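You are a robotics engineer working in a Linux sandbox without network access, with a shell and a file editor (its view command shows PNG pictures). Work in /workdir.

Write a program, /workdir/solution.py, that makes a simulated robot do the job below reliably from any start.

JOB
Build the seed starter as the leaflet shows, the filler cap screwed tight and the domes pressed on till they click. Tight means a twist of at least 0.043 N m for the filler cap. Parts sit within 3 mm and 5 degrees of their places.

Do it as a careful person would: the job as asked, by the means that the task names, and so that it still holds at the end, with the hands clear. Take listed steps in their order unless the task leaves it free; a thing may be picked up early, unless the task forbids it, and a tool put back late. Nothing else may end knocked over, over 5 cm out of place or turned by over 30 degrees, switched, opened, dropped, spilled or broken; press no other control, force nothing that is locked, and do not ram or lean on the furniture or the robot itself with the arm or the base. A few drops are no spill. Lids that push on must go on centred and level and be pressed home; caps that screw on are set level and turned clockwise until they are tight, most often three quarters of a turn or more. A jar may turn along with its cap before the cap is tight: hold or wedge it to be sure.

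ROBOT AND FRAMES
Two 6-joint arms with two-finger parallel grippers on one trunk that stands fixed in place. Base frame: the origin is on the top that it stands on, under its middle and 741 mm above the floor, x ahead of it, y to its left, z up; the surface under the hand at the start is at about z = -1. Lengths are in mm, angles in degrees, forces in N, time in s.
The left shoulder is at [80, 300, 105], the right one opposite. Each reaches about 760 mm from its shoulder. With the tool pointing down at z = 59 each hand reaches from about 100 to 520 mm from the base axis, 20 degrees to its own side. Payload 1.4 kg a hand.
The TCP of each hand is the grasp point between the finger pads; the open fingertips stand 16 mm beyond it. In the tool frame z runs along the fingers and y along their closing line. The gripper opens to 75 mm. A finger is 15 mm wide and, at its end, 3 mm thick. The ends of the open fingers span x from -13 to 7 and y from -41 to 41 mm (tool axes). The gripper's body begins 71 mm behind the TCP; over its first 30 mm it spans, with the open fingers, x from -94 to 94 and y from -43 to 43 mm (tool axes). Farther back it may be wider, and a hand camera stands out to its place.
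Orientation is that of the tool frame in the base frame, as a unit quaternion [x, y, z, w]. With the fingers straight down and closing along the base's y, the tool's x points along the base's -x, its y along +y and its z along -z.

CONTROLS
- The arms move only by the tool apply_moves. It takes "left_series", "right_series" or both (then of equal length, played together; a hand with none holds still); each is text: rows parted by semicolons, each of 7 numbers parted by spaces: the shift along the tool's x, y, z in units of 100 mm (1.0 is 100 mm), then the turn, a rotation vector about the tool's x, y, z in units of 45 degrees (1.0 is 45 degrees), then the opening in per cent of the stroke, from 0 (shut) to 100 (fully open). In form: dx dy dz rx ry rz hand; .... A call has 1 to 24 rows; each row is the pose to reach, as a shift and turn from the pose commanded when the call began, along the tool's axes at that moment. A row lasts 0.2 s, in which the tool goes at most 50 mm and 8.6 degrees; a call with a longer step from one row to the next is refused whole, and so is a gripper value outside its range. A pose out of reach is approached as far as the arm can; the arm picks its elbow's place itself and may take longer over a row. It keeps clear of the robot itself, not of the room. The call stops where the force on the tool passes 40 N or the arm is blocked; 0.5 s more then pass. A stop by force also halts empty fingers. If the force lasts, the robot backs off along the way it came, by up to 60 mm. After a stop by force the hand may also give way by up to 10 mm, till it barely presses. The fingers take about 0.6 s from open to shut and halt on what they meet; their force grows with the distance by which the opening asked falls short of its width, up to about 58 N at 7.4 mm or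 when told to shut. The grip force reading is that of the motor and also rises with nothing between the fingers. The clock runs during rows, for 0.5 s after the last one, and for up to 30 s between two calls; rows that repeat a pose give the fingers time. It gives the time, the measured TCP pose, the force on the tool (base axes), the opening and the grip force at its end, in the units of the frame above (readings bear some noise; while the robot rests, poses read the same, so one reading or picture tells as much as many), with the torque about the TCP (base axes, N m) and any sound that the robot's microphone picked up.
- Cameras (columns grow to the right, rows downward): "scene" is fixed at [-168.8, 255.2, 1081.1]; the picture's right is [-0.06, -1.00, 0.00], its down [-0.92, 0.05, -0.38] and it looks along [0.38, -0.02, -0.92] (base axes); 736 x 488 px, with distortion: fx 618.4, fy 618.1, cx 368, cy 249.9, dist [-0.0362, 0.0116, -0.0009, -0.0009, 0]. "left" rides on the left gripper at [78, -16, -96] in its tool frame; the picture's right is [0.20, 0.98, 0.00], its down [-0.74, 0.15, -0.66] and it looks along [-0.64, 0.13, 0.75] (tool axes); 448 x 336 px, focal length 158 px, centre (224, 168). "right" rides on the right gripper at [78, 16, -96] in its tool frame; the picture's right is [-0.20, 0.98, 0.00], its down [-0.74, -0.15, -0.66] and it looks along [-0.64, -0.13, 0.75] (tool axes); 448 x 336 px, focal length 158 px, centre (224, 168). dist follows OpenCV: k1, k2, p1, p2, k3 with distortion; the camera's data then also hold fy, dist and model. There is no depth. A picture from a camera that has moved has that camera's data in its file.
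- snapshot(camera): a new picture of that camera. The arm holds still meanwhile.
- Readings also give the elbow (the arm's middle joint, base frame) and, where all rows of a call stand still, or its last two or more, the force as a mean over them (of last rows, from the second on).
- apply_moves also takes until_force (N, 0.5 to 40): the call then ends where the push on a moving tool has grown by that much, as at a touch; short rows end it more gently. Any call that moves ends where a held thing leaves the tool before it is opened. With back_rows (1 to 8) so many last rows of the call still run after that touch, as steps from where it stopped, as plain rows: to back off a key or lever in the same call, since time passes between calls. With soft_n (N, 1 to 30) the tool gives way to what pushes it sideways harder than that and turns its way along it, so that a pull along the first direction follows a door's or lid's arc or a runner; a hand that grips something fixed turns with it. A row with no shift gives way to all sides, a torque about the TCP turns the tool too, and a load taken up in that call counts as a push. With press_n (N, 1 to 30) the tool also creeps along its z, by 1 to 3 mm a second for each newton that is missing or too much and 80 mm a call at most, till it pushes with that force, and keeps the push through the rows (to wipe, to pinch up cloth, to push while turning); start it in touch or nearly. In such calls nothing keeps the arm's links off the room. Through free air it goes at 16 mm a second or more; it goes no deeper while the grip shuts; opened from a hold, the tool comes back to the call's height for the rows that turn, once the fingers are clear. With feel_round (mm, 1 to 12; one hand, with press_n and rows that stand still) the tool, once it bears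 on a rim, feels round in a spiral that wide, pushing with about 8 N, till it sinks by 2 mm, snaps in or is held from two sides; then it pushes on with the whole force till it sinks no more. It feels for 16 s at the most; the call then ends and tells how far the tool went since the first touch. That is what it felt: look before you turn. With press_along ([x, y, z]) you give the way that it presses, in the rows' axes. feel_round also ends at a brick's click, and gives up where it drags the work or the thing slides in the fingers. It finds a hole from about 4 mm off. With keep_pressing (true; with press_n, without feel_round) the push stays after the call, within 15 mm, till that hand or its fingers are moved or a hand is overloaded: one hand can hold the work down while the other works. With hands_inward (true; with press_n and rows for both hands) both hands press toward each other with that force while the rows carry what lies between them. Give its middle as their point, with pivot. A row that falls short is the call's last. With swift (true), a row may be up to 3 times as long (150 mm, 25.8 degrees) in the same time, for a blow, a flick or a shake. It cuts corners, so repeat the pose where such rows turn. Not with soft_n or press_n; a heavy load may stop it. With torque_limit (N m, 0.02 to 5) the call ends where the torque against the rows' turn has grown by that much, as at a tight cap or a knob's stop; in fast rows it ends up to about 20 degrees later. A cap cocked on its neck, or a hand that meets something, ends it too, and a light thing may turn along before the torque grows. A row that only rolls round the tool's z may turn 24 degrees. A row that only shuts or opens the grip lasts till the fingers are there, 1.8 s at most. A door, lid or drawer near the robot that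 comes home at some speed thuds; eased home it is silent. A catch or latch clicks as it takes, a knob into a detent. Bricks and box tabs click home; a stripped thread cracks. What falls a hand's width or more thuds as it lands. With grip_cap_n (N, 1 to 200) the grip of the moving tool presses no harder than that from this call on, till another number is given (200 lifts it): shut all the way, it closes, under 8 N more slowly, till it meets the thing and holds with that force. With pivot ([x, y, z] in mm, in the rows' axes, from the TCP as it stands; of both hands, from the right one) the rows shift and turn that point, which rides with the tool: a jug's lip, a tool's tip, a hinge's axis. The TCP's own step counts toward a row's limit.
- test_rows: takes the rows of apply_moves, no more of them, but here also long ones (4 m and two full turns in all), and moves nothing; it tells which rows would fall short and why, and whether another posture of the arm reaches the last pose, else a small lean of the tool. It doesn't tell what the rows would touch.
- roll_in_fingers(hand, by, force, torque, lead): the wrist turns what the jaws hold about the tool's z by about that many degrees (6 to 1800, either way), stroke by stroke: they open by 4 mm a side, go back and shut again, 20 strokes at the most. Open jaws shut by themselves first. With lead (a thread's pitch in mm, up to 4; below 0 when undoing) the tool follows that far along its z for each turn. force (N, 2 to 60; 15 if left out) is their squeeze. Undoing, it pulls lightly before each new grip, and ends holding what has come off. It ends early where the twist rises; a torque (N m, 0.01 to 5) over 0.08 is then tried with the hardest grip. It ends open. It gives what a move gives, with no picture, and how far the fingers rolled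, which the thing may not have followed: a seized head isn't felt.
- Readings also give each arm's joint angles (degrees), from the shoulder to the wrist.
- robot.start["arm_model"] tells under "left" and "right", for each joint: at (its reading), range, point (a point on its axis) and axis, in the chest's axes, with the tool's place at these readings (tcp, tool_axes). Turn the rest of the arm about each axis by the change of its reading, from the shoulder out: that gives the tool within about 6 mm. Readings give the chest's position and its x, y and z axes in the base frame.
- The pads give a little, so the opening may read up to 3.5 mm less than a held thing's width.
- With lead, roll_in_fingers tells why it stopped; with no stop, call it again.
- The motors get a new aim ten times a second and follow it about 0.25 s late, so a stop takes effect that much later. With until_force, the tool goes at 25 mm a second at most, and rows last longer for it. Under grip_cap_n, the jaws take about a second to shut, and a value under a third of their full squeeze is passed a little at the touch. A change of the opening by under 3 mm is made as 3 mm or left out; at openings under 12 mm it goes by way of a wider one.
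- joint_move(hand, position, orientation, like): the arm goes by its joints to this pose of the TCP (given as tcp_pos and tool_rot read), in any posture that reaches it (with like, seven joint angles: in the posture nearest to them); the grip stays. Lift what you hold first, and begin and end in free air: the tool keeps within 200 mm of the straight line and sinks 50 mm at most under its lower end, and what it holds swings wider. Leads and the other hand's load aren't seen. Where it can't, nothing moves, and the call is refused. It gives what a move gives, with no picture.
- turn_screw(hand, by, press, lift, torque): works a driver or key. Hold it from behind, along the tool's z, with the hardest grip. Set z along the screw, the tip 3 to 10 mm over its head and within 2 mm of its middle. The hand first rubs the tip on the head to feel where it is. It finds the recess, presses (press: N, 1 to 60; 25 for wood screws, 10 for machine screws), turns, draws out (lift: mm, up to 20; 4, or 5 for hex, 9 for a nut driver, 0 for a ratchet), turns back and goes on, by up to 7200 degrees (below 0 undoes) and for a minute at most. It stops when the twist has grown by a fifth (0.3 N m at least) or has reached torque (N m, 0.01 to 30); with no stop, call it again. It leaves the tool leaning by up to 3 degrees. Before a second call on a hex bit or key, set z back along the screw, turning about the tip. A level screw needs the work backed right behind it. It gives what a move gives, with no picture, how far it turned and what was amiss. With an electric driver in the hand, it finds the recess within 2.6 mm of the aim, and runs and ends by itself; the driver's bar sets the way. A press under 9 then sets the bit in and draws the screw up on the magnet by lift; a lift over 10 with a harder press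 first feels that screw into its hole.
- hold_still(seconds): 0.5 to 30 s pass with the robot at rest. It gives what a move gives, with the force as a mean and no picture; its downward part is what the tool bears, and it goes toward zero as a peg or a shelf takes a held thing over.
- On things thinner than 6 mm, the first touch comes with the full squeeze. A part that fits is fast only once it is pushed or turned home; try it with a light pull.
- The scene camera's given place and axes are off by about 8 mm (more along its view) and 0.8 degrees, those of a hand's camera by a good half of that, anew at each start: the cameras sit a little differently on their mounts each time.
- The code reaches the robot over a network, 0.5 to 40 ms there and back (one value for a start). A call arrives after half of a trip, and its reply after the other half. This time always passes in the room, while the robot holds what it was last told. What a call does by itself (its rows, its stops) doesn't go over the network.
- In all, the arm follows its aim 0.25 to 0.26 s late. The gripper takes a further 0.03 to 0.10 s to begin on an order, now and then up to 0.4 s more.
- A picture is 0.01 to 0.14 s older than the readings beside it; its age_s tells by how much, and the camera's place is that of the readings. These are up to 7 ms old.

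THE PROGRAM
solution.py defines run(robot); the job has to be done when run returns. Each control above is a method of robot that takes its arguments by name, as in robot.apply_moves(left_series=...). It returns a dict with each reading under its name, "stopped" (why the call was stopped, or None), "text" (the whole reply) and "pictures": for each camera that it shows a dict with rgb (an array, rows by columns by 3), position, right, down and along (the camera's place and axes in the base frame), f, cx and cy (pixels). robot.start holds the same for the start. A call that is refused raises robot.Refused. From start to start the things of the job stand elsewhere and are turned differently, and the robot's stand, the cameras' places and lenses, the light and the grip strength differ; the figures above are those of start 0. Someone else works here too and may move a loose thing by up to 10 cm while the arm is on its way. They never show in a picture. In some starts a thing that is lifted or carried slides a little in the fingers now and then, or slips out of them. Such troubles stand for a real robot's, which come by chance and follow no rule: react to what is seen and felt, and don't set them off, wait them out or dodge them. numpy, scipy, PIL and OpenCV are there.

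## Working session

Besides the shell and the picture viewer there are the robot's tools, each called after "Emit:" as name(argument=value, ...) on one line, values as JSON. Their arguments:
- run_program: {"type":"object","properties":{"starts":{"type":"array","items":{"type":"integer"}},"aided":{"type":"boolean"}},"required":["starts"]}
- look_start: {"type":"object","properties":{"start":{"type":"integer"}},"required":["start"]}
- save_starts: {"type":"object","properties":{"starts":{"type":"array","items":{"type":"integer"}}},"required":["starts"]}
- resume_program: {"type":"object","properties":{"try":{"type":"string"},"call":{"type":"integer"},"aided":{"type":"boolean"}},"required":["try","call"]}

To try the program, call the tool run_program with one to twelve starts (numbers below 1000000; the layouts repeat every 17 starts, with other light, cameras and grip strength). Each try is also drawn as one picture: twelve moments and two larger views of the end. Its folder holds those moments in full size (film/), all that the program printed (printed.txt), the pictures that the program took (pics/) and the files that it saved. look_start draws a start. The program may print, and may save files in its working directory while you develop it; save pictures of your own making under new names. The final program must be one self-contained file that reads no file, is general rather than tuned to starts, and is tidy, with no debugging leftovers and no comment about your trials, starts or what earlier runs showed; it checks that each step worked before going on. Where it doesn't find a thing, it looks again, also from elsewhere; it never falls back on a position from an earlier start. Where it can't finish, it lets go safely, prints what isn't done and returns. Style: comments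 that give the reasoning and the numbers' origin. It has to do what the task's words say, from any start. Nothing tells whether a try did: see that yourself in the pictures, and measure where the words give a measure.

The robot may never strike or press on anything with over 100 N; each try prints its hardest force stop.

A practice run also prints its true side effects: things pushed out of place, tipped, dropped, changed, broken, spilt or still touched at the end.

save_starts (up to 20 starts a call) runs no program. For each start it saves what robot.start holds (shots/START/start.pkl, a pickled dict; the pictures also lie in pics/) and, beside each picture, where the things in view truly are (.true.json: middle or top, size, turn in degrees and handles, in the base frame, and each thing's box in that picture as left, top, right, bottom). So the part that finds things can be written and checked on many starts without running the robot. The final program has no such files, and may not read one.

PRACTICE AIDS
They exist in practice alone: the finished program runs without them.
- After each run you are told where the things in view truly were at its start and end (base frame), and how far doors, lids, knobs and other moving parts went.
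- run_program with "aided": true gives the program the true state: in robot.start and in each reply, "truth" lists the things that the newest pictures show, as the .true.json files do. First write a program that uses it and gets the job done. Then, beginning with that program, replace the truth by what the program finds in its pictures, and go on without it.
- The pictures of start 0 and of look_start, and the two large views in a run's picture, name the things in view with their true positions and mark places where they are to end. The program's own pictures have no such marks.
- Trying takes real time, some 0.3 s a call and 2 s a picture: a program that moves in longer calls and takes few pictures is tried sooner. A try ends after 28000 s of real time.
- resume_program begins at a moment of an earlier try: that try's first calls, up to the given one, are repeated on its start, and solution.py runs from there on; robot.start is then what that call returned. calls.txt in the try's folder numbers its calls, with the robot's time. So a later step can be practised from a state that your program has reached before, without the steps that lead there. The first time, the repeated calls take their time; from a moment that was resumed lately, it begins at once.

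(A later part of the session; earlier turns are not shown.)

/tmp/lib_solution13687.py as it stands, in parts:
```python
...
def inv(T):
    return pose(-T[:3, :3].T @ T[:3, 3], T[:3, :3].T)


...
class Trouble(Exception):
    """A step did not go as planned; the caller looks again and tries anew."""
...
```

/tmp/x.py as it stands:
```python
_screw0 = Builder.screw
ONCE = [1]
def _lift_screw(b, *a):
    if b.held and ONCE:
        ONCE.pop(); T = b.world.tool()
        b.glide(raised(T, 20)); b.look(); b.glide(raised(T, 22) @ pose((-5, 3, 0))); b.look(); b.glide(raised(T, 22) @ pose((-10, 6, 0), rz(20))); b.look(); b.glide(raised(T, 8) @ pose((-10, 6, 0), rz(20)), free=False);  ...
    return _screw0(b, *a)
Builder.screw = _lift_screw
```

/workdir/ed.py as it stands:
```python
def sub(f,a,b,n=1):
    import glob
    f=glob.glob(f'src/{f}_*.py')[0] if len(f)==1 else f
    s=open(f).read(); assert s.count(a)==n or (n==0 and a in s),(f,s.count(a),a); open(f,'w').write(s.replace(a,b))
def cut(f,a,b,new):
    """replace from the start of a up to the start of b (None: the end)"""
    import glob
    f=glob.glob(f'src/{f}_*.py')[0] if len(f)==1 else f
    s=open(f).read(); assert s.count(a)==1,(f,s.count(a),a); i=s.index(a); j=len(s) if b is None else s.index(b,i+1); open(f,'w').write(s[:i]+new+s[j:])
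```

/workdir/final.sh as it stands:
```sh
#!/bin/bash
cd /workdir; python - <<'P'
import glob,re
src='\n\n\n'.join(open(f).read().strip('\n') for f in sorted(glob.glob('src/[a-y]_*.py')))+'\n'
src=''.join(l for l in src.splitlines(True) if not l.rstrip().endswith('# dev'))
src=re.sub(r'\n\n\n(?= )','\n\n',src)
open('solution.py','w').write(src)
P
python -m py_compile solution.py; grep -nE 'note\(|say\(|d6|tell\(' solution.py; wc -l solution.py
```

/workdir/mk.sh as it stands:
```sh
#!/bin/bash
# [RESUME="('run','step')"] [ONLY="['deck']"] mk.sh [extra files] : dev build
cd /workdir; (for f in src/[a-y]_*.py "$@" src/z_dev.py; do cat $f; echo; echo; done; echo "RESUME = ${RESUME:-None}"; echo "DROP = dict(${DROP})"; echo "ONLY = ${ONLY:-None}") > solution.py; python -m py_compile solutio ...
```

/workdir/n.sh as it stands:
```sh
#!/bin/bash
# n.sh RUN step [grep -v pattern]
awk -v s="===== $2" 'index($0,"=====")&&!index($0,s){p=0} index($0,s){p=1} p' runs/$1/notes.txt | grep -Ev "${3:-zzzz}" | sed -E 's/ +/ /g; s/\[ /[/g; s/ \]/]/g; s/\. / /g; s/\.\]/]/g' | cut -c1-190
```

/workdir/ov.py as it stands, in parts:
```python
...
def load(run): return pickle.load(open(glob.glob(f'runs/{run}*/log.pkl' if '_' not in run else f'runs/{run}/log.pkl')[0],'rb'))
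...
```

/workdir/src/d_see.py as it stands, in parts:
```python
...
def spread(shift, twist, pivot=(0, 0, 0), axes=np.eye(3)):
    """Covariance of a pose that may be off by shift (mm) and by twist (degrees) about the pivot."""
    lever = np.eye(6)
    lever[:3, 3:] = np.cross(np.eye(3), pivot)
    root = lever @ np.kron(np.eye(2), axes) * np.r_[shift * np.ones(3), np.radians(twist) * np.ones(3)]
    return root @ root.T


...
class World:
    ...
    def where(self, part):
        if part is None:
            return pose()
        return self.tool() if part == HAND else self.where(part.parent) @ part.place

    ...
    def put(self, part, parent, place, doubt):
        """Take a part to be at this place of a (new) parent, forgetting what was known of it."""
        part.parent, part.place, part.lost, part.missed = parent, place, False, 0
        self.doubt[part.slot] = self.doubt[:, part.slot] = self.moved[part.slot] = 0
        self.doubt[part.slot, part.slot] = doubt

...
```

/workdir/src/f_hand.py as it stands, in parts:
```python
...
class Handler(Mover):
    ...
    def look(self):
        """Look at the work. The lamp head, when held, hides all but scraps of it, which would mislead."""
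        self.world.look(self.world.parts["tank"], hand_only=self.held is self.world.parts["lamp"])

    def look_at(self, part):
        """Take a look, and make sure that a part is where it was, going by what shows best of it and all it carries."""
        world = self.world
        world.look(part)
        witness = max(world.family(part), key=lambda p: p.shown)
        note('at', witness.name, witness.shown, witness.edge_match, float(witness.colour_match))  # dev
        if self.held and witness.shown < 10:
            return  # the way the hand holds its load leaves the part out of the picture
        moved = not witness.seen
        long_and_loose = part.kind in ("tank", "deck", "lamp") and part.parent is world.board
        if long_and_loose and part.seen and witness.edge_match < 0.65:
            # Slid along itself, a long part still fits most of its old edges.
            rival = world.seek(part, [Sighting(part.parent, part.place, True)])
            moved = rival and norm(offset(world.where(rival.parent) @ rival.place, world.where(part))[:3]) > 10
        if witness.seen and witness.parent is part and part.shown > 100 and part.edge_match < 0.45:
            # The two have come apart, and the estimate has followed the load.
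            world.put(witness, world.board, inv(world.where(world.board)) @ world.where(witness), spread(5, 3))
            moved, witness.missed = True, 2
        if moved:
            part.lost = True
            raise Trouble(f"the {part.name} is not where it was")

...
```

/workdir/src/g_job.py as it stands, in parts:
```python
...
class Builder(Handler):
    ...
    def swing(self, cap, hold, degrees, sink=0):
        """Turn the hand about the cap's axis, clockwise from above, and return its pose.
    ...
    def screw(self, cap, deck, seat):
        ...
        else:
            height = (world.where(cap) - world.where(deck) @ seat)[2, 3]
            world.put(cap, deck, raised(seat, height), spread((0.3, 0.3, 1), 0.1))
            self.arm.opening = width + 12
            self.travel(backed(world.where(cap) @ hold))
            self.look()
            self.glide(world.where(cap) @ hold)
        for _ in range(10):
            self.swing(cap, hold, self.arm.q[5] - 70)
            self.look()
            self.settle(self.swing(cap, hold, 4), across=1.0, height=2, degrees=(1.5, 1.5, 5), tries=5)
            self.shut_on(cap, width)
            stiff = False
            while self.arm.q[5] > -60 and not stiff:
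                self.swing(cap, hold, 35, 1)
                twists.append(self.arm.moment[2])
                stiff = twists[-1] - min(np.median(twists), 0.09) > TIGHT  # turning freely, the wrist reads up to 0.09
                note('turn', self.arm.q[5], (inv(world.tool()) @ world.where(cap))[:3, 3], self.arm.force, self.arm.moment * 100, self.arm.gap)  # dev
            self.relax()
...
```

```bash
cd /workdir && cp src_v46/final.txt solution.py; ./n.sh 051_start71 cap 'turn | at |settle|guess' | sed -n '14,$p' | sed -E 's/ \| err.*true/ |/; s/yaw.*//' | grep -v "^\S* look#[0-9]* 0.[89][0-9] \(cap:\S* \)\?|" | cut -c1-125 | head -90
```

```text
[27] look#8 0.75 cap:35/0.96/0.96 | 347 352 112 tilt 0 
[29] look#9 0.73 cap:35/0.96/0.96 | 352 355 115 tilt 0 
[31] look#10 0.70 cap:35/0.98/0.97 deck:510/0.41/0.35 | 355 359 117 tilt 0 
[33] look#11 0.68 cap:35/0.98/0.97 deck:482/0.38/0.36 | 352 359 102 tilt 1 
[39] look#12 0.66 deck:209/0.35/0.56 cap:63/0.36/0.67 | 343 358 99 tilt 5 
[48] realign cap 0.33 1.09 1.33 [4.3 -1.5 6.2 3 3 0.3]
[48] look#13 0.66 tank:66/0.26/0.25 deck:241/0.24/0.47 | 351 351 100 tilt 0 
[48] cap [97 4 30.5] 3.05 False
[51] look#14 0.65 deck:208/0.33/0.60 | 353 351 100 tilt 0 
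[61] realign cap 1.08 1.41 1.43 [1.5 -0.6 -1.2 0.6 2.9 3.1]
[61] look#15 0.67 tank:81/0.38/0.26 deck:242/0.22/0.49 | 354 350 99 tilt 0 
[61] cap [97 4.9 31.5] 3.02 False
[64] look#16 0.66 deck:207/0.36/0.59 | 354 350 99 tilt 0 
[75] realign cap 1.20 1.41 1.43 [1.2 -0.3 -1.8 2.4 1.9 0.8]
[75] look#17 0.68 tank:110/0.47/0.27 deck:235/0.21/0.49 | 355 351 98 tilt 0 
[75] cap [97.3 5.2 29.9] 2.99 False
[78] look#18 0.67 deck:202/0.35/0.56 | 355 351 98 tilt 0 
[88] realign cap 0.44 1.01 1.32 [4.9 0.1 -0.9 1.8 7.4 -5]
[88] look#19 0.71 tank:106/0.64/0.33 deck:245/0.29/0.48 | 361 350 97 tilt 7 
[88] cap [97.5 10.6 30.7] 5.26 True
[91] look#20 0.67 deck:205/0.37/0.55 | 361 350 97 tilt 7 
[98] realign cap 1.13 1.30 1.40 [-0.3 -0.1 -1.8 -5.6 5.9 -1.5]
[98] look#21 0.67 deck:322/0.27/0.37 | 360 349 97 tilt 7 
[98] cap [99.3 11.3 27.2] 5.75 True
[100] look#22 0.68 deck:223/0.30/0.53 | 360 349 97 tilt 7 
[107] realign cap 1.14 1.26 1.36 [0.3 0.6 -2.3 -3.9 6.3 -0.4]
[107] look#23 0.71 deck:265/0.40/0.38 | 360 349 97 tilt 7 
[107] cap [99.3 11.2 26.9] 6.11 True
[109] look#24 0.68 deck:217/0.30/0.54 | 360 349 97 tilt 7 
[115] realign cap 1.13 1.25 1.34 [-0.1 0.3 -1.2 -4.6 5.4 -4.4]
[115] look#25 0.71 deck:264/0.40/0.39 | 360 349 97 tilt 7 
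[115] cap [99.4 11.1 27.4] 6.29 True
[117] look#26 0.68 deck:226/0.30/0.53 | 360 349 97 tilt 7 
[123] realign cap 1.13 1.23 1.36 [-0.4 -0.2 -1.2 -6.8 5 -5.9]
[123] look#27 0.72 deck:259/0.43/0.39 | 360 349 97 tilt 7 
[123] cap [99.5 11.2 27.4] 6.38 True
[125] look#28 0.67 deck:229/0.30/0.55 | 360 349 97 tilt 7 
[131] realign cap 1.04 1.24 1.35 [-0.2 -0.6 -1.5 -4.3 5.4 -2.6]
[131] look#29 0.71 deck:267/0.39/0.39 | 360 348 97 tilt 7 
[131] cap [100.1 11.3 26.3] 9.52 True
[133] look#30 0.69 deck:204/0.28/0.54 | 360 348 97 tilt 7 
[139] look#31 0.72 deck:256/0.42/0.38 | 360 347 97 tilt 7 
[139] cap [101.2 10.7 27] 10.72 True
[139] cap: the cap does not get tight
[141] ===== cap call 222
[141] sits 0.88 14.68 10.72
[143] look#32 0.52 deck:302/0.28/0.47 | 360 347 97 tilt 7 
[143] cap: the tank is not where it was
[145] ===== cap call 226
[147] look#33 0.70
[147] sighted 0 board [391.3 424.5 35.6] 0 -24 True
[149] look#34 0.78
[149] sighted 1 board [384.1 422.4 36.8] 7 -25 False
[152] look#35 0.69 dome 1:26/0.17/0.25
[152] sighted 2 board [384.2 422.6 37] 7 -25 False
[152] sits 0.20 14.81 10.90
[155] look#36 0.73 tank:50/0.19/0.50 cap:37/0.08/0.67 | 360 347 97 tilt 7 
[158] look#37 0.76 cap:42/0.26/0.52 | 360 347 97 tilt 7 
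[160] realign cap 0.16 0.23 1.35 [-10.7 8.2 -3.6 -3.2 -0.9 -7.5]
[162] look#39 0.78 | 360 347 97 tilt 7 
[169] look#40 0.63 cap:36/0.95/0.96 tank:163/0.29/0.55 deck:328/0.43/0.71 | 357 345 120 tilt 10 
[169] in hand [0.2 -0.4 -0.3 0.3 -0.2 -0.1] 32.60
[171] realign cap 0.22 0.00 1.06 [-4.9 -5.9 -0.3 2.8 -3.7 2.6]
[171] look#41 0.40 cap:45/0.53/0.96 tank:118/0.16/0.80 deck:257/0.20/0.33 | 242 453 57 tilt 48 
[174] ===== cap call 255
[176] realign cap 0.78 0.00 1.09 [-3.6 -6.1 4.9 2.8 -0.6 -2.3]
[176] look#42 0.42 cap:45/0.59/0.98 tank:108/0.22/0.89 deck:243/0.25/0.42 | 236 488 55 tilt 48 
[182] further it has slipped from the fingers
[185] ===== cap call 266
[187] look#43 0.38 tank:131/0.18/0.86 lamp:70/0.36/0.56 deck:245/0.26/0.15
[187] sighted 0 board [220.9 489.7 47.1] 17 13 False
[189] look#44 0.56 tank:100/0.31/0.89 lamp:129/0.20/0.63 deck:195/0.37/0.25
[189] sighted 1 board [221 488 51] 15 11 False
[192] look#45 0.43 tank:51/0.31/0.50 deck:350/0.25/0.06 | 226 492 53 tilt 52 
[192] cap: the tank is not where it was
[194] ===== cap call 275
[196] look#46 0.61 cap:27/0.43/0.30 mast:49/0.26/0.50 | 226 492 53 tilt 52 
[198] look#47 0.77 | 226 492 53 tilt 52 
[200] look#48 0.77 | 226 492 53 tilt 52 
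[202] look#49 0.60 | 226 492 53 tilt 52 
[204] look#50 0.59 | 226 492 53 tilt 52 
[206] look#51 0.69 cap:64/0.36/0.71 mast:37/0.40/0.50 | 226 492 53 tilt 52 
[210] sighted 0 board [339.3 439 35.5] 0 0 True
[218] realign board 0.22 0.54 0.58 [-3.3 9 1.4 0.8 2.9 -1.8]
[218] look#56 0.67 | 226 492 53 tilt 52 
[220] look#57 0.65 | 226 492 53 tilt 52 
[222] look#58 0.69 cap:38/0.22/0.75 mast:22/0.26/0.50 | 226 492 53 tilt 52 
[222] sighted 1 board [339.6 438.1 35.5] 0 0 True
[224] look#59 0.54 deck:325/0.24/0.05 | 226 492 53 tilt 52 
[227] look#60 0.64 deck:476/0.32/0.05 | 226 492 53 tilt 52 
```

```bash
cd /workdir && cat > /tmp/e.py <<'E'
from ed import *
sub('f','''        if witness.seen and witness.parent is part and part.shown > 100 and part.edge_match < 0.45:
            # The two have come apart, and the estimate has followed the load.
            world.put(witness, world.board, inv(world.where(world.board)) @ world.where(witness), spread(5, 3))
            moved, witness.missed = True, 2
''','')
sub('f','''        moved = not witness.seen
''','''        if witness.parent is part:
            self.check_together(part, witness)
        moved = not witness.seen
''')
sub('f','''    def look_at(self, part):
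''','''    def check_together(self, part, load):
        """If the picture fits only one of a part and its load, they have come apart and are to be found singly."""
        world = self.world
        worse, better = sorted((part, load), key=lambda p: p.edge_match)
        if worse.shown > 100 and worse.edge_match < 0.45 and better.shown > 40 and better.edge_match > 0.6:
            world.put(load, world.board, inv(world.where(world.board)) @ world.where(load), spread(5, 3))
            load.missed, worse.lost = 2, True
            raise Trouble(f"the {load.name} has come off the {part.name}")

    def look_at(self, part):
''')
sub('g','''            self.swing(cap, hold, self.arm.q[5] - 70)
            self.look()
''','''            self.swing(cap, hold, self.arm.q[5] - 70)
            self.look_at(world.parts["tank"])
''')
E
PYTHONPATH=. python /tmp/e.py; RESUME="('047_start71','cap')" ONLY="['deck','cap','yellow']" ./mk.sh /tmp/x.py
```

```text
(no output)
```

Emit:
resume_program(try="047_start71", call=81, aided=true)

```text
start 71: the program ran to its end; ended at 453 s after 180 calls; force stops 0; side effects: none; picture: runs/052_start71/film.png
truly, at the start (base frame, mm): mini pump middle [167.0, 602.0, 30.0], turned -83.0 degrees; pod deck middle [200.0, 425.0, 15.0], turned -83.0 degrees; yellow pod basket middle [210.0, 249.0, 28.0], turned -83.0 degrees; peat pellet middle [300.0, 260.0, 27.0], turned -83.0 degrees; purple pod basket middle [218.0, 187.0, 28.0], turned -83.0 degrees; peat pellet middle [307.0, 198.0, 27.0], turned -83.0 degrees; peat pellet middle [315.0, 136.0, 27.0], turned -83.0 degrees; lamp mast middle [356.0, 625.0, 95.0], turned -83.0 degrees; lamp head middle [251.0, 702.0, 13.0], turned -173.0 degrees; filler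 cap middle [252.0, 613.0, 7.0], turned -83.0 degrees; pod dome middle [389.0, 271.0, 14.0], turned -83.0 degrees; pod dome middle [397.0, 209.0, 14.0], turned -83.0 degrees; pod dome middle [404.0, 147.0, 14.0], turned -83.0 degrees; planter tank middle [346.0, 443.0, 35.0], turned -83.0 degrees; potting board middle [283.0, 435.0, 15.0], turned -83.0 degrees; seed starter leaflet middle [557.0, 442.0, 124.0], turned -83.0 degrees
truly, at the end (base frame, mm): mini pump middle [345.0, 359.0, 36.0], turned -83.0 degrees; pod deck middle [336.0, 441.0, 79.0], turned -83.0 degrees; yellow pod basket middle [325.0, 523.0, 64.0], turned 22.0 degrees; peat pellet middle [300.0, 260.0, 27.0], turned -83.0 degrees; peat pellet middle [307.0, 198.0, 27.0], turned -83.0 degrees; orange pod basket middle [225.0, 125.0, 28.0], turned -83.0 degrees; lamp mast middle [356.0, 625.0, 95.0], turned -83.0 degrees; lamp head middle [251.0, 702.0, 13.0], turned -173.0 degrees; filler cap middle [347.0, 351.0, 90.0], turned -57.0 degrees; pod dome middle [389.0, 271.0, 14.0], turned -83.0 degrees; pod dome middle [397.0, 209.0, 14.0], turned -83.0 degrees; pod dome middle [404.0, 147.0, 14.0], turned -83.0 degrees; linen napkin middle [367.0, -80.0, 8.0], its own corners [[387.0, -63.0, -8.0], [415.0, -158.0, -6.0], [435.0, -150.0, 12.0], [364.0, 54.0, -8.0]], 28% lying open; guest tray leaflet middle [616.0, -79.0, 124.0], turned -83.0 degrees; planter tank middle [346.0, 443.0, 35.0], turned -83.0 degrees; potting board middle [283.0, 435.0, 15.0], turned -83.0 degrees
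cap: the deck has come off the tank
The seed starter is built.
180 calls 43 pics 550 s cpu 32
```

```bash
cd /workdir && ./final.sh && rm -rf src_v52 && cp -r src src_v52 && cp solution.py src_v52/final.txt && ./mk.sh && df -h . | tail -1
```

```text
2106 solution.py
/dev/vda        252G   11G   71G  13% /
```

Emit:
run_program(starts=[75,76,77,78,79,80,81,82,83,84,85,86], aided=true)

```text
start 75: the program ran to its end; ended at 842 s after 459 calls; force stops 0; side effects: none; picture: runs/053_start75/film.png
truly, at the start (base frame, mm): mini pump middle [173.0, 574.0, 40.0], turned -89.0 degrees; pod deck middle [189.0, 385.0, 24.0], turned -89.0 degrees; peat pellet middle [275.0, 203.0, 37.0], turned -89.0 degrees; purple pod basket middle [182.0, 136.0, 38.0], turned -89.0 degrees; orange pod basket middle [184.0, 70.0, 38.0], turned -89.0 degrees; peat pellet middle [278.0, 72.0, 37.0], turned -89.0 degrees; lamp mast middle [372.0, 578.0, 108.0], turned -89.0 degrees; lamp head middle [271.0, 669.0, 22.0], turned -179.0 degrees; filler cap middle [263.0, 576.0, 16.0], turned -89.0 degrees; pod dome middle [370.0, 205.0, 24.0], turned -89.0 degrees; pod dome middle [371.0, 140.0, 24.0], turned -89.0 degrees; pod dome middle [373.0, 74.0, 24.0], turned -89.0 degrees; planter tank middle [343.0, 389.0, 46.0], turned -89.0 degrees; potting board middle [277.0, 387.0, 25.0], turned -89.0 degrees; seed starter leaflet middle [546.0, 409.0, 132.0], turned -87.0 degrees; guest tray leaflet middle [557.0, -157.0, 132.0], turned -89.0 degrees
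truly, at the end (base frame, mm): pod deck middle [331.0, 388.0, 92.0], turned -89.0 degrees; yellow pod basket middle [330.0, 475.0, 75.0], turned 32.0 degrees; peat pellet middle [329.0, 475.0, 81.0], turned -29.0 degrees; purple pod basket middle [331.0, 413.0, 75.0], turned 32.0 degrees; peat pellet middle [331.0, 413.0, 81.0], turned -31.0 degrees; orange pod basket middle [332.0, 352.0, 75.0], turned 31.0 degrees; peat pellet middle [331.0, 353.0, 81.0], turned -29.0 degrees; lamp mast middle [396.0, 390.0, 138.0], turned -89.0 degrees; lamp head middle [356.0, 389.0, 225.0], turned -89.0 degrees; filler cap middle [333.0, 294.0, 103.0], turned -13.0 degrees; pod dome middle [330.0, 475.0, 112.0], turned 61.0 degrees; pod dome middle [331.0, 413.0, 112.0], turned -42.0 degrees; pod dome middle [332.0, 352.0, 112.0], turned 30.0 degrees; guest tray leaflet middle [557.0, -157.0, 132.0], turned -89.0 degrees; linen napkin middle [308.0, -133.0, 16.0], its own corners [[330.0, -119.0, 0.0], [349.0, -216.0, 2.0], [369.0, -210.0, 20.0], [318.0, 0.0, 0.0]], 28% lying open; planter tank middle [343.0, 389.0, 46.0], turned -89.0 degrees
deck: the deck is not where it was
The seed starter is built.
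459 calls 137 pics 1227 s cpu 90

start 76: the program ran to its end; ended at 866 s after 494 calls; force stops 0; side effects: none; picture: runs/053_start76/film.png
truly, at the start (base frame, mm): mini pump middle [210.0, 519.0, 35.0], turned -94.0 degrees; pod deck middle [207.0, 332.0, 19.0], turned -94.0 degrees; yellow pod basket middle [181.0, 152.0, 32.0], turned -94.0 degrees; peat pellet middle [274.0, 144.0, 32.0], turned -94.0 degrees; purple pod basket middle [176.0, 87.0, 32.0], turned -94.0 degrees; peat pellet middle [269.0, 80.0, 32.0], turned -94.0 degrees; orange pod basket middle [171.0, 22.0, 32.0], turned -94.0 degrees; peat pellet middle [264.0, 15.0, 32.0], turned -94.0 degrees; lamp mast middle [405.0, 503.0, 102.0], turned -94.0 degrees; lamp head middle [315.0, 602.0, 17.0], turned 176.0 degrees; filler cap middle [298.0, 512.0, 11.0], turned -94.0 degrees; pod dome middle [367.0, 137.0, 19.0], turned -94.0 degrees; pod dome middle [362.0, 73.0, 19.0], turned -94.0 degrees; pod dome middle [357.0, 8.0, 19.0], turned -94.0 degrees; planter tank middle [358.0, 320.0, 40.0], turned -94.0 degrees; guest tray leaflet middle [520.0, -245.0, 127.0], turned -94.0 degrees
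truly, at the end (base frame, mm): pod deck middle [346.0, 320.0, 86.0], turned -95.0 degrees; yellow pod basket middle [352.0, 407.0, 70.0], turned -21.0 degrees; peat pellet middle [352.0, 405.0, 75.0], turned -41.0 degrees; purple pod basket middle [348.0, 346.0, 70.0], turned 26.0 degrees; orange pod basket middle [343.0, 285.0, 70.0], turned 25.0 degrees; peat pellet middle [342.0, 284.0, 75.0], turned -45.0 degrees; lamp mast middle [411.0, 315.0, 131.0], turned -94.0 degrees; lamp head middle [371.0, 317.0, 218.0], turned -94.0 degrees; filler cap middle [339.0, 227.0, 97.0], turned -65.0 degrees; pod dome middle [352.0, 407.0, 106.0], turned 43.0 degrees; pod dome middle [348.0, 346.0, 106.0], turned -64.0 degrees; pod dome middle [343.0, 285.0, 106.0], turned -79.0 degrees; guest tray leaflet middle [520.0, -245.0, 127.0], turned -94.0 degrees; linen napkin middle [273.0, -196.0, 11.0], its own corners [[296.0, -184.0, -5.0], [305.0, -282.0, -3.0], [326.0, -278.0, 15.0], [296.0, -65.0, -5.0]], 28% lying open; planter tank middle [358.0, 320.0, 40.0], turned -95.0 degrees; potting board middle [293.0, 325.0, 20.0], turned -94.0 degrees
deck: the deck does not come to rest at its depth
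The seed starter is built.
494 calls 131 pics 1263 s cpu 73

start 77: the program ran to its end; ended at 818 s after 457 calls; force stops 0; side effects: none; picture: runs/053_start77/film.png
truly, at the start (base frame, mm): pod deck middle [205.0, 334.0, 20.0], turned -89.0 degrees; yellow pod basket middle [196.0, 162.0, 33.0], turned -89.0 degrees; peat pellet middle [285.0, 163.0, 33.0], turned -89.0 degrees; purple pod basket middle [197.0, 100.0, 33.0], turned -89.0 degrees; peat pellet middle [286.0, 101.0, 33.0], turned -89.0 degrees; orange pod basket middle [198.0, 39.0, 33.0], turned -89.0 degrees; peat pellet middle [287.0, 40.0, 33.0], turned -89.0 degrees; lamp mast middle [378.0, 513.0, 99.0], turned -89.0 degrees; lamp head middle [284.0, 599.0, 19.0], turned -179.0 degrees; filler cap middle [275.0, 512.0, 12.0], turned -89.0 degrees; pod dome middle [373.0, 164.0, 20.0], turned -89.0 degrees; pod dome middle [374.0, 103.0, 20.0], turned -89.0 degrees; pod dome middle [375.0, 41.0, 20.0], turned -89.0 degrees; planter tank middle [349.0, 336.0, 40.0], turned -89.0 degrees; seed starter leaflet middle [547.0, 344.0, 130.0], turned -88.0 degrees; potting board middle [287.0, 335.0, 21.0], turned -89.0 degrees
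truly, at the end (base frame, mm): pod deck middle [338.0, 336.0, 84.0], turned -89.0 degrees; yellow pod basket middle [337.0, 417.0, 68.0], turned 14.0 degrees; peat pellet middle [338.0, 416.0, 74.0], turned -30.0 degrees; purple pod basket middle [337.0, 359.0, 68.0], turned 31.0 degrees; peat pellet middle [338.0, 360.0, 74.0], turned -33.0 degrees; orange pod basket middle [338.0, 303.0, 68.0], turned -98.0 degrees; peat pellet middle [338.0, 303.0, 74.0], turned -46.0 degrees; lamp mast middle [399.0, 336.0, 127.0], turned -89.0 degrees; lamp head middle [362.0, 336.0, 209.0], turned -89.0 degrees; filler cap middle [339.0, 247.0, 95.0], turned 26.0 degrees; pod dome middle [337.0, 417.0, 103.0], turned 1.0 degrees; pod dome middle [337.0, 359.0, 103.0], turned -58.0 degrees; pod dome middle [338.0, 303.0, 103.0], turned -89.0 degrees; linen napkin middle [315.0, -186.0, 14.0], its own corners [[337.0, -171.0, -2.0], [355.0, -268.0, 0.0], [376.0, -263.0, 18.0], [326.0, -53.0, -2.0]], 28% lying open; guest tray leaflet middle [563.0, -211.0, 130.0], turned -89.0 degrees; planter tank middle [349.0, 336.0, 40.0], turned -89.0 degrees
The seed starter is built.
457 calls 130 pics 1241 s cpu 73

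start 78: the program ran to its end; ended at 801 s after 458 calls; force stops 0; side effects: none; picture: runs/053_start78/film.png
truly, at the start (base frame, mm): pod deck middle [198.0, 333.0, 16.0], turned -90.0 degrees; yellow pod basket middle [186.0, 161.0, 28.0], turned -90.0 degrees; peat pellet middle [275.0, 160.0, 28.0], turned -90.0 degrees; purple pod basket middle [186.0, 99.0, 28.0], turned -90.0 degrees; peat pellet middle [275.0, 99.0, 28.0], turned -90.0 degrees; orange pod basket middle [186.0, 38.0, 28.0], turned -90.0 degrees; peat pellet middle [274.0, 37.0, 28.0], turned -90.0 degrees; lamp mast middle [375.0, 510.0, 94.0], turned -90.0 degrees; lamp head middle [282.0, 597.0, 14.0], turned 180.0 degrees; filler cap middle [272.0, 510.0, 8.0], turned -90.0 degrees; pod dome middle [364.0, 160.0, 15.0], turned -90.0 degrees; pod dome middle [363.0, 98.0, 15.0], turned -90.0 degrees; pod dome middle [363.0, 37.0, 15.0], turned -90.0 degrees; planter tank middle [343.0, 333.0, 36.0], turned -90.0 degrees; seed starter leaflet middle [546.0, 336.0, 125.0], turned -90.0 degrees; guest tray leaflet middle [546.0, -219.0, 125.0], turned -90.0 degrees
truly, at the end (base frame, mm): pod deck middle [331.0, 332.0, 79.0], turned -90.0 degrees; yellow pod basket middle [331.0, 413.0, 64.0], turned -3.0 degrees; peat pellet middle [332.0, 413.0, 69.0], turned -30.0 degrees; purple pod basket middle [331.0, 356.0, 64.0], turned 29.0 degrees; peat pellet middle [330.0, 356.0, 69.0], turned -28.0 degrees; orange pod basket middle [330.0, 299.0, 64.0], turned 37.0 degrees; peat pellet middle [330.0, 298.0, 69.0], turned -40.0 degrees; lamp mast middle [393.0, 332.0, 122.0], turned -90.0 degrees; lamp head middle [355.0, 332.0, 204.0], turned -90.0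 degrees; filler cap middle [331.0, 243.0, 90.0], turned -35.0 degrees; pod dome middle [331.0, 413.0, 98.0], turned 0.0 degrees; pod dome middle [331.0, 356.0, 98.0], turned -60.0 degrees; pod dome middle [330.0, 299.0, 98.0], turned -90.0 degrees; guest tray leaflet middle [546.0, -219.0, 125.0], turned -90.0 degrees; linen napkin middle [299.0, -189.0, 9.0], its own corners [[321.0, -174.0, -7.0], [337.0, -272.0, -5.0], [358.0, -267.0, 13.0], [312.0, -56.0, -7.0]], 28% lying open; planter tank middle [343.0, 332.0, 36.0], turned -90.0 degrees
The seed starter is built.
458 calls 134 pics 1225 s cpu 74

start 79: the program ran to its end; ended at 808 s after 456 calls; force stops 0; side effects: none; picture: runs/053_start79/film.png
truly, at the start (base frame, mm): mini pump middle [166.0, 590.0, 35.0], turned -84.0 degrees; pod deck middle [198.0, 406.0, 19.0], turned -84.0 degrees; yellow pod basket middle [206.0, 225.0, 32.0], turned -84.0 degrees; peat pellet middle [298.0, 235.0, 32.0], turned -84.0 degrees; purple pod basket middle [213.0, 161.0, 32.0], turned -84.0 degrees; peat pellet middle [305.0, 171.0, 32.0], turned -84.0 degrees; orange pod basket middle [220.0, 97.0, 32.0], turned -84.0 degrees; peat pellet middle [312.0, 107.0, 32.0], turned -84.0 degrees; lamp head middle [254.0, 691.0, 17.0], turned -174.0 degrees; pod dome middle [391.0, 245.0, 19.0], turned -84.0 degrees; pod dome middle [397.0, 181.0, 19.0], turned -84.0 degrees; pod dome middle [404.0, 116.0, 19.0], turned -84.0 degrees; planter tank middle [348.0, 422.0, 40.0], turned -84.0 degrees; potting board middle [284.0, 415.0, 20.0], turned -84.0 degrees; linen napkin middle [360.0, -101.0, 11.0], its own corners [[380.0, -84.0, -5.0], [407.0, -179.0, -2.0], [427.0, -172.0, 16.0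], [359.0, 33.0, -5.0]], 28% lying open; seed starter leaflet middle [542.0, 523.0, 127.0], turned -86.0 degrees
truly, at the end (base frame, mm): pod deck middle [337.0, 421.0, 86.0], turned -84.0 degrees; yellow pod basket middle [327.0, 505.0, 70.0], turned -99.0 degrees; peat pellet middle [326.0, 504.0, 75.0], turned -22.0 degrees; purple pod basket middle [334.0, 445.0, 70.0], turned 36.0 degrees; peat pellet middle [333.0, 444.0, 75.0], turned -36.0 degrees; orange pod basket middle [340.0, 385.0, 70.0], turned 36.0 degrees; peat pellet middle [340.0, 384.0, 75.0], turned -25.0 degrees; lamp mast middle [401.0, 428.0, 131.0], turned -84.0 degrees; lamp head middle [362.0, 424.0, 217.0], turned -84.0 degrees; filler cap middle [347.0, 328.0, 97.0], turned -55.0 degrees; pod dome middle [327.0, 505.0, 106.0], turned 85.0 degrees; pod dome middle [334.0, 445.0, 106.0], turned 66.0 degrees; pod dome middle [340.0, 385.0, 106.0], turned -99.0 degrees; linen napkin middle [360.0, -101.0, 11.0], its own corners [[380.0, -84.0, -5.0], [407.0, -179.0, -2.0], [427.0, -172.0, 16.0], [359.0, 33.0, -5.0]], 28% lying open; guest tray leaflet middle [610.0, -103.0, 127.0], turned -84.0 degrees; planter tank middle [349.0, 422.0, 40.0], turned -84.0 degrees
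The seed starter is built.
456 calls 124 pics 1196 s cpu 70

start 80: the program ran to its end; ended at 775 s after 435 calls; force stops 0; side effects: none; picture: runs/053_start80/film.png
truly, at the start (base frame, mm): mini pump middle [188.0, 602.0, 36.0], turned -87.0 degrees; pod deck middle [210.0, 424.0, 21.0], turned -87.0 degrees; yellow pod basket middle [209.0, 249.0, 34.0], turned -87.0 degrees; peat pellet middle [298.0, 254.0, 34.0], turned -87.0 degrees; purple pod basket middle [212.0, 186.0, 34.0], turned -87.0 degrees; peat pellet middle [302.0, 192.0, 34.0], turned -87.0 degrees; peat pellet middle [305.0, 129.0, 34.0], turned -87.0 degrees; lamp mast middle [377.0, 613.0, 101.0], turned -87.0 degrees; lamp head middle [277.0, 696.0, 19.0], turned -177.0 degrees; filler cap middle [273.0, 607.0, 13.0], turned -87.0 degrees; pod dome middle [388.0, 259.0, 21.0], turned -87.0 degrees; pod dome middle [391.0, 197.0, 21.0], turned -87.0 degrees; pod dome middle [395.0, 134.0, 21.0], turned -87.0 degrees; planter tank middle [356.0, 432.0, 42.0], turned -87.0 degrees; potting board middle [293.0, 429.0, 22.0], turned -87.0 degrees; linen napkin middle [344.0, -91.0, 14.0], its own corners [[364.0, -75.0, -2.0], [387.0, -171.0, 1.0], [407.0, -165.0, 19.0], [349.0, 43.0, -2.0]], 28% lying open
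truly, at the end (base frame, mm): pod deck middle [345.0, 431.0, 86.0], turned -87.0 degrees; peat pellet middle [344.0, 396.0, 75.0], turned -25.0 degrees; lamp mast middle [406.0, 435.0, 129.0], turned -87.0 degrees; lamp head middle [368.0, 433.0, 212.0], turned -87.0 degrees; filler cap middle [349.0, 342.0, 97.0], turned -54.0 degrees; pod dome middle [340.0, 514.0, 105.0], turned 79.0 degrees; pod dome middle [345.0, 397.0, 105.0], turned -102.0 degrees; linen napkin middle [344.0, -91.0, 14.0], its own corners [[364.0, -75.0, -2.0], [387.0, -171.0, 1.0], [407.0, -165.0, 19.0], [349.0, 43.0, -2.0]], 28% lying open; guest tray leaflet middle [593.0, -105.0, 130.0], turned -87.0 degrees; planter tank middle [356.0, 432.0, 42.0], turned -87.0 degrees; potting board middle [293.0, 429.0, 22.0], turned -87.0 degrees; blue shorts middle [188.0, 1019.0, 24.0], its own corners (two of the hem, then the upper outer ends) [[110.0, 1042.0, -1.0], [286.0, 1060.0, -1.0], [178.0, 1014.0, 19.0], [167.0, 1043.0, 26.0]], the middle of its top edge [115.0, 1055.0, 22.0], 21% lying open; seed starter leaflet middle [553.0, 486.0, 130.0], turned -88.0 degrees
The seed starter is built.
435 calls 124 pics 1145 s cpu 69

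start 81: the program ran to its end; ended at 874 s after 499 calls; force stops 0; side effects: none; picture: runs/053_start81/film.png
truly, at the start (base frame, mm): mini pump middle [182.0, 589.0, 38.0], turned -87.0 degrees; pod deck middle [204.0, 402.0, 22.0], turned -87.0 degrees; yellow pod basket middle [203.0, 219.0, 36.0], turned -87.0 degrees; peat pellet middle [297.0, 225.0, 35.0], turned -87.0 degrees; purple pod basket middle [207.0, 154.0, 36.0], turned -87.0 degrees; peat pellet middle [300.0, 160.0, 35.0], turned -87.0 degrees; peat pellet middle [304.0, 95.0, 35.0], turned -87.0 degrees; lamp mast middle [379.0, 600.0, 105.0], turned -87.0 degrees; lamp head middle [275.0, 686.0, 21.0], turned -177.0 degrees; filler cap middle [270.0, 594.0, 14.0], turned -87.0 degrees; pod dome middle [390.0, 230.0, 22.0], turned -87.0 degrees; pod dome middle [394.0, 165.0, 22.0], turned -87.0 degrees; pod dome middle [398.0, 100.0, 22.0], turned -87.0 degrees; planter tank middle [357.0, 411.0, 44.0], turned -87.0 degrees; potting board middle [291.0, 407.0, 23.0], turned -87.0 degrees; linen napkin middle [342.0, -112.0, 14.0], its own corners [[363.0, -96.0, -2.0], [385.0, -193.0, 1.0], [405.0, -186.0, 19.0], [347.0, 21.0, -2.0]], 28% lying open
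truly, at the end (base frame, mm): pod deck middle [345.0, 410.0, 90.0], turned -87.0 degrees; yellow pod basket middle [339.0, 497.0, 73.0], turned -12.0 degrees; peat pellet middle [338.0, 496.0, 79.0], turned -42.0 degrees; purple pod basket middle [344.0, 435.0, 73.0], turned 30.0 degrees; peat pellet middle [344.0, 434.0, 79.0], turned -40.0 degrees; orange pod basket middle [346.0, 375.0, 73.0], turned 33.0 degrees; lamp mast middle [410.0, 414.0, 135.0], turned -87.0 degrees; lamp head middle [370.0, 412.0, 222.0], turned -87.0 degrees; pod dome middle [339.0, 497.0, 110.0], turned 81.0 degrees; pod dome middle [344.0, 435.0, 110.0], turned 63.0 degrees; pod dome middle [346.0, 375.0, 110.0], turned -102.0 degrees; linen napkin middle [342.0, -112.0, 14.0], its own corners [[363.0, -96.0, -2.0], [385.0, -193.0, 1.0], [405.0, -186.0, 19.0], [347.0, 21.0, -2.0]], 28% lying open; guest tray leaflet middle [591.0, -127.0, 130.0], turned -87.0 degrees; planter tank middle [357.0, 411.0, 44.0], turned -87.0 degrees; potting board middle [291.0, 407.0, 23.0], turned -87.0 degrees; seed starter leaflet middle [562.0, 444.0, 130.0], turned -88.0 degrees
The seed starter is built.
499 calls 138 pics 1271 s cpu 76

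start 82: the program ran to its end; ended at 763 s after 430 calls; force stops 0; side effects: none; picture: runs/053_start82/film.png
truly, at the start (base frame, mm): pod deck middle [202.0, 342.0, 22.0], turned -94.0 degrees; yellow pod basket middle [176.0, 163.0, 35.0], turned -94.0 degrees; peat pellet middle [269.0, 155.0, 35.0], turned -94.0 degrees; purple pod basket middle [171.0, 98.0, 35.0], turned -94.0 degrees; peat pellet middle [264.0, 91.0, 35.0], turned -94.0 degrees; orange pod basket middle [166.0, 34.0, 35.0], turned -94.0 degrees; peat pellet middle [259.0, 27.0, 35.0], turned -94.0 degrees; lamp mast middle [399.0, 513.0, 104.0], turned -94.0 degrees; lamp head middle [309.0, 612.0, 20.0], turned 176.0 degrees; filler cap middle [292.0, 522.0, 14.0], turned -94.0 degrees; pod dome middle [361.0, 148.0, 22.0], turned -94.0 degrees; pod dome middle [356.0, 84.0, 22.0], turned -94.0 degrees; pod dome middle [351.0, 19.0, 22.0], turned -94.0 degrees; planter tank middle [353.0, 330.0, 43.0], turned -94.0 degrees; guest tray leaflet middle [518.0, -236.0, 130.0], turned -94.0 degrees; seed starter leaflet middle [554.0, 368.0, 130.0], turned -94.0 degrees
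truly, at the end (base frame, mm): pod deck middle [341.0, 331.0, 89.0], turned -94.0 degrees; yellow pod basket middle [346.0, 416.0, 72.0], turned 6.0 degrees; peat pellet middle [345.0, 415.0, 78.0], turned -38.0 degrees; purple pod basket middle [343.0, 357.0, 72.0], turned 28.0 degrees; peat pellet middle [344.0, 357.0, 78.0], turned -33.0 degrees; orange pod basket middle [338.0, 295.0, 72.0], turned 31.0 degrees; peat pellet middle [339.0, 296.0, 78.0], turned -53.0 degrees; lamp mast middle [405.0, 326.0, 134.0], turned -94.0 degrees; lamp head middle [366.0, 329.0, 220.0], turned -94.0 degrees; filler cap middle [333.0, 238.0, 100.0], turned 65.0 degrees; pod dome middle [346.0, 416.0, 109.0], turned 44.0 degrees; pod dome middle [343.0, 357.0, 109.0], turned -64.0 degrees; pod dome middle [338.0, 295.0, 109.0], turned -140.0 degrees; guest tray leaflet middle [518.0, -236.0, 130.0], turned -94.0 degrees; linen napkin middle [268.0, -186.0, 14.0], its own corners [[291.0, -173.0, -2.0], [300.0, -272.0, 1.0], [321.0, -268.0, 19.0], [291.0, -54.0, -2.0]], 28% lying open; planter tank middle [353.0, 331.0, 43.0], turned -94.0 degrees
The seed starter is built.
430 calls 124 pics 1150 s cpu 70

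start 83: the program ran to its end; ended at 798 s after 450 calls; force stops 0; side effects: none; picture: runs/053_start83/film.png
truly, at the start (base frame, mm): mini pump middle [223.0, 526.0, 39.0], turned -92.0 degrees; pod deck middle [227.0, 342.0, 24.0], turned -92.0 degrees; yellow pod basket middle [208.0, 164.0, 37.0], turned -92.0 degrees; peat pellet middle [300.0, 160.0, 37.0], turned -92.0 degrees; purple pod basket middle [206.0, 100.0, 37.0], turned -92.0 degrees; peat pellet middle [298.0, 96.0, 37.0], turned -92.0 degrees; orange pod basket middle [203.0, 36.0, 37.0], turned -92.0 degrees; peat pellet middle [295.0, 33.0, 37.0], turned -92.0 degrees; lamp mast middle [416.0, 518.0, 105.0], turned -92.0 degrees; lamp head middle [323.0, 612.0, 22.0], turned 178.0 degrees; filler cap middle [310.0, 523.0, 16.0], turned -92.0 degrees; pod dome middle [392.0, 156.0, 24.0], turned -92.0 degrees; pod dome middle [390.0, 93.0, 24.0], turned -92.0 degrees; pod dome middle [387.0, 29.0, 24.0], turned -92.0 degrees; planter tank middle [377.0, 336.0, 45.0], turned -92.0 degrees; potting board middle [312.0, 339.0, 24.0], turned -92.0 degrees
truly, at the end (base frame, mm): pod deck middle [365.0, 337.0, 90.0], turned -92.0 degrees; yellow pod basket middle [367.0, 422.0, 74.0], turned -19.0 degrees; peat pellet middle [367.0, 422.0, 79.0], turned -33.0 degrees; purple pod basket middle [367.0, 363.0, 74.0], turned 26.0 degrees; peat pellet middle [366.0, 362.0, 79.0], turned -34.0 degrees; orange pod basket middle [363.0, 302.0, 74.0], turned 26.0 degrees; peat pellet middle [364.0, 301.0, 79.0], turned -47.0 degrees; lamp mast middle [428.0, 334.0, 134.0], turned -92.0 degrees; lamp head middle [390.0, 335.0, 220.0], turned -92.0 degrees; filler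 cap middle [361.0, 245.0, 101.0], turned 30.0 degrees; pod dome middle [367.0, 422.0, 110.0], turned 44.0 degrees; pod dome middle [367.0, 363.0, 110.0], turned -92.0 degrees; pod dome middle [363.0, 302.0, 110.0], turned -93.0 degrees; guest tray leaflet middle [559.0, -222.0, 132.0], turned -92.0 degrees; linen napkin middle [313.0, -183.0, 16.0], its own corners [[335.0, -170.0, 0.0], [348.0, -268.0, 3.0], [369.0, -263.0, 21.0], [331.0, -51.0, 0.0]], 28% lying open; planter tank middle [377.0, 336.0, 45.0], turned -92.0 degrees
The seed starter is built.
450 calls 123 pics 1199 s cpu 69

start 84: the program ran to its end; ended at 816 s after 450 calls; force stops 0; side effects: none; picture: runs/053_start84/film.png
truly, at the start (base frame, mm): mini pump middle [200.0, 587.0, 35.0], turned -87.0 degrees; pod deck middle [220.0, 399.0, 19.0], turned -87.0 degrees; yellow pod basket middle [217.0, 215.0, 33.0], turned -87.0 degrees; peat pellet middle [311.0, 219.0, 32.0], turned -87.0 degrees; purple pod basket middle [220.0, 150.0, 33.0], turned -87.0 degrees; peat pellet middle [314.0, 154.0, 32.0], turned -87.0 degrees; orange pod basket middle [223.0, 84.0, 33.0], turned -87.0 degrees; peat pellet middle [317.0, 89.0, 32.0], turned -87.0 degrees; lamp mast middle [398.0, 596.0, 103.0], turned -87.0 degrees; lamp head middle [295.0, 684.0, 17.0], turned -177.0 degrees; filler cap middle [289.0, 591.0, 11.0], turned -87.0 degrees; pod dome middle [405.0, 224.0, 19.0], turned -87.0 degrees; pod dome middle [408.0, 158.0, 19.0], turned -87.0 degrees; pod dome middle [411.0, 93.0, 19.0], turned -87.0 degrees; planter tank middle [374.0, 406.0, 40.0], turned -87.0 degrees; potting board middle [308.0, 403.0, 20.0], turned -87.0 degrees
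truly, at the end (base frame, mm): pod deck middle [362.0, 405.0, 87.0], turned -88.0 degrees; yellow pod basket middle [359.0, 491.0, 70.0], turned -12.0 degrees; peat pellet middle [358.0, 491.0, 76.0], turned -51.0 degrees; purple pod basket middle [362.0, 431.0, 70.0], turned 32.0 degrees; peat pellet middle [361.0, 431.0, 76.0], turned -43.0 degrees; orange pod basket middle [364.0, 369.0, 70.0], turned 38.0 degrees; peat pellet middle [363.0, 369.0, 76.0], turned -34.0 degrees; lamp mast middle [427.0, 409.0, 132.0], turned -87.0 degrees; lamp head middle [387.0, 407.0, 220.0], turned -87.0 degrees; filler cap middle [366.0, 311.0, 98.0], turned 45.0 degrees; pod dome middle [359.0, 491.0, 107.0], turned 62.0 degrees; pod dome middle [362.0, 431.0, 107.0], turned -59.0 degrees; pod dome middle [364.0, 369.0, 107.0], turned -105.0 degrees; linen napkin middle [352.0, -117.0, 11.0], its own corners [[373.0, -101.0, -5.0], [395.0, -198.0, -3.0], [415.0, -192.0, 15.0], [359.0, 17.0, -5.0]], 28% lying open; guest tray leaflet middle [601.0, -134.0, 127.0], turned -87.0 degrees; planter tank middle [374.0, 406.0, 40.0], turned -87.0 degrees
deck: it has slipped from the fingers
The seed starter is built.
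450 calls 130 pics 1221 s cpu 81

start 85: the program ran to its end; ended at 810 s after 458 calls; force stops 0; side effects: none; picture: runs/053_start85/film.png
truly, at the start (base frame, mm): pod deck middle [216.0, 327.0, 23.0], turned -94.0 degrees; yellow pod basket middle [192.0, 152.0, 36.0], turned -94.0 degrees; peat pellet middle [282.0, 145.0, 35.0], turned -94.0 degrees; purple pod basket middle [187.0, 89.0, 36.0], turned -94.0 degrees; peat pellet middle [278.0, 82.0, 35.0], turned -94.0 degrees; orange pod basket middle [183.0, 26.0, 36.0], turned -94.0 degrees; peat pellet middle [273.0, 20.0, 35.0], turned -94.0 degrees; lamp mast middle [409.0, 495.0, 103.0], turned -94.0 degrees; lamp head middle [320.0, 591.0, 21.0], turned 176.0 degrees; filler cap middle [304.0, 503.0, 15.0], turned -94.0 degrees; pod dome middle [373.0, 139.0, 22.0], turned -94.0 degrees; pod dome middle [368.0, 76.0, 22.0], turned -94.0 degrees; pod dome middle [363.0, 13.0, 22.0], turned -94.0 degrees; planter tank middle [364.0, 316.0, 43.0], turned -94.0 degrees; guest tray leaflet middle [527.0, -247.0, 132.0], turned -94.0 degrees; potting board middle [300.0, 321.0, 23.0], turned -94.0 degrees
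truly, at the end (base frame, mm): pod deck middle [352.0, 317.0, 88.0], turned -95.0 degrees; yellow pod basket middle [358.0, 400.0, 72.0], turned -19.0 degrees; peat pellet middle [357.0, 401.0, 77.0], turned -32.0 degrees; purple pod basket middle [354.0, 342.0, 72.0], turned 25.0 degrees; peat pellet middle [353.0, 343.0, 77.0], turned -36.0 degrees; orange pod basket middle [350.0, 284.0, 72.0], turned 14.0 degrees; peat pellet middle [350.0, 285.0, 77.0], turned -51.0 degrees; lamp mast middle [415.0, 312.0, 132.0], turned -94.0 degrees; lamp head middle [376.0, 315.0, 216.0], turned -94.0 degrees; filler cap middle [345.0, 227.0, 99.0], turned -81.0 degrees; pod dome middle [358.0, 400.0, 107.0], turned 41.0 degrees; pod dome middle [354.0, 342.0, 107.0], turned -79.0 degrees; pod dome middle [350.0, 284.0, 107.0], turned -93.0 degrees; guest tray leaflet middle [527.0, -247.0, 132.0], turned -94.0 degrees; linen napkin middle [283.0, -200.0, 16.0], its own corners [[305.0, -188.0, 0.0], [315.0, -286.0, 2.0], [336.0, -282.0, 20.0], [305.0, -69.0, 0.0]], 28% lying open; planter tank middle [364.0, 316.0, 43.0], turned -94.0 degrees
The seed starter is built.
458 calls 128 pics 1198 s cpu 72

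start 86: the program ran to its end; ended at 923 s after 494 calls; force stops 0; side effects: none; picture: runs/053_start86/film.png
truly, at the start (base frame, mm): mini pump middle [202.0, 606.0, 39.0], turned -87.0 degrees; pod deck middle [222.0, 422.0, 23.0], turned -87.0 degrees; yellow pod basket middle [219.0, 241.0, 36.0], turned -87.0 degrees; peat pellet middle [311.0, 245.0, 36.0], turned -87.0 degrees; purple pod basket middle [222.0, 177.0, 36.0], turned -87.0 degrees; peat pellet middle [314.0, 181.0, 36.0], turned -87.0 degrees; orange pod basket middle [225.0, 113.0, 36.0], turned -87.0 degrees; peat pellet middle [317.0, 117.0, 36.0], turned -87.0 degrees; lamp mast middle [397.0, 615.0, 105.0], turned -87.0 degrees; lamp head middle [295.0, 702.0, 21.0], turned -177.0 degrees; pod dome middle [404.0, 250.0, 23.0], turned -87.0 degrees; pod dome middle [407.0, 185.0, 23.0], turned -87.0 degrees; pod dome middle [410.0, 121.0, 23.0], turned -87.0 degrees; planter tank middle [373.0, 429.0, 44.0], turned -87.0 degrees; potting board middle [308.0, 426.0, 24.0], turned -87.0 degrees; seed starter leaflet middle [588.0, 374.0, 132.0], turned -87.0 degrees
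truly, at the end (base frame, mm): pod deck middle [361.0, 428.0, 90.0], turned -87.0 degrees; yellow pod basket middle [357.0, 514.0, 74.0], turned -139.0 degrees; peat pellet middle [356.0, 514.0, 79.0], turned -38.0 degrees; purple pod basket middle [359.0, 453.0, 74.0], turned 33.0 degrees; peat pellet middle [359.0, 453.0, 79.0], turned -26.0 degrees; orange pod basket middle [362.0, 393.0, 74.0], turned 3.0 degrees; lamp mast middle [425.0, 431.0, 134.0], turned -87.0 degrees; lamp head middle [386.0, 430.0, 221.0], turned -87.0 degrees; pod dome middle [357.0, 514.0, 110.0], turned 75.0 degrees; pod dome middle [359.0, 453.0, 110.0], turned 58.0 degrees; linen napkin middle [353.0, -94.0, 16.0], its own corners [[374.0, -79.0, -1.0], [395.0, -175.0, 2.0], [415.0, -169.0, 20.0], [359.0, 40.0, -1.0]], 28% lying open; potting board middle [308.0, 426.0, 24.0], turned -87.0 degrees; guest tray leaflet middle [602.0, -111.0, 132.0], turned -87.0 degrees; planter tank middle [373.0, 429.0, 44.0], turned -87.0 degrees; seed starter leaflet middle [588.0, 374.0, 132.0], turned -87.0 degrees
deck: the deck is not where it was
purple basket: it has slipped from the fingers
The seed starter is built.
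494 calls 129 pics 1291 s cpu 90
```

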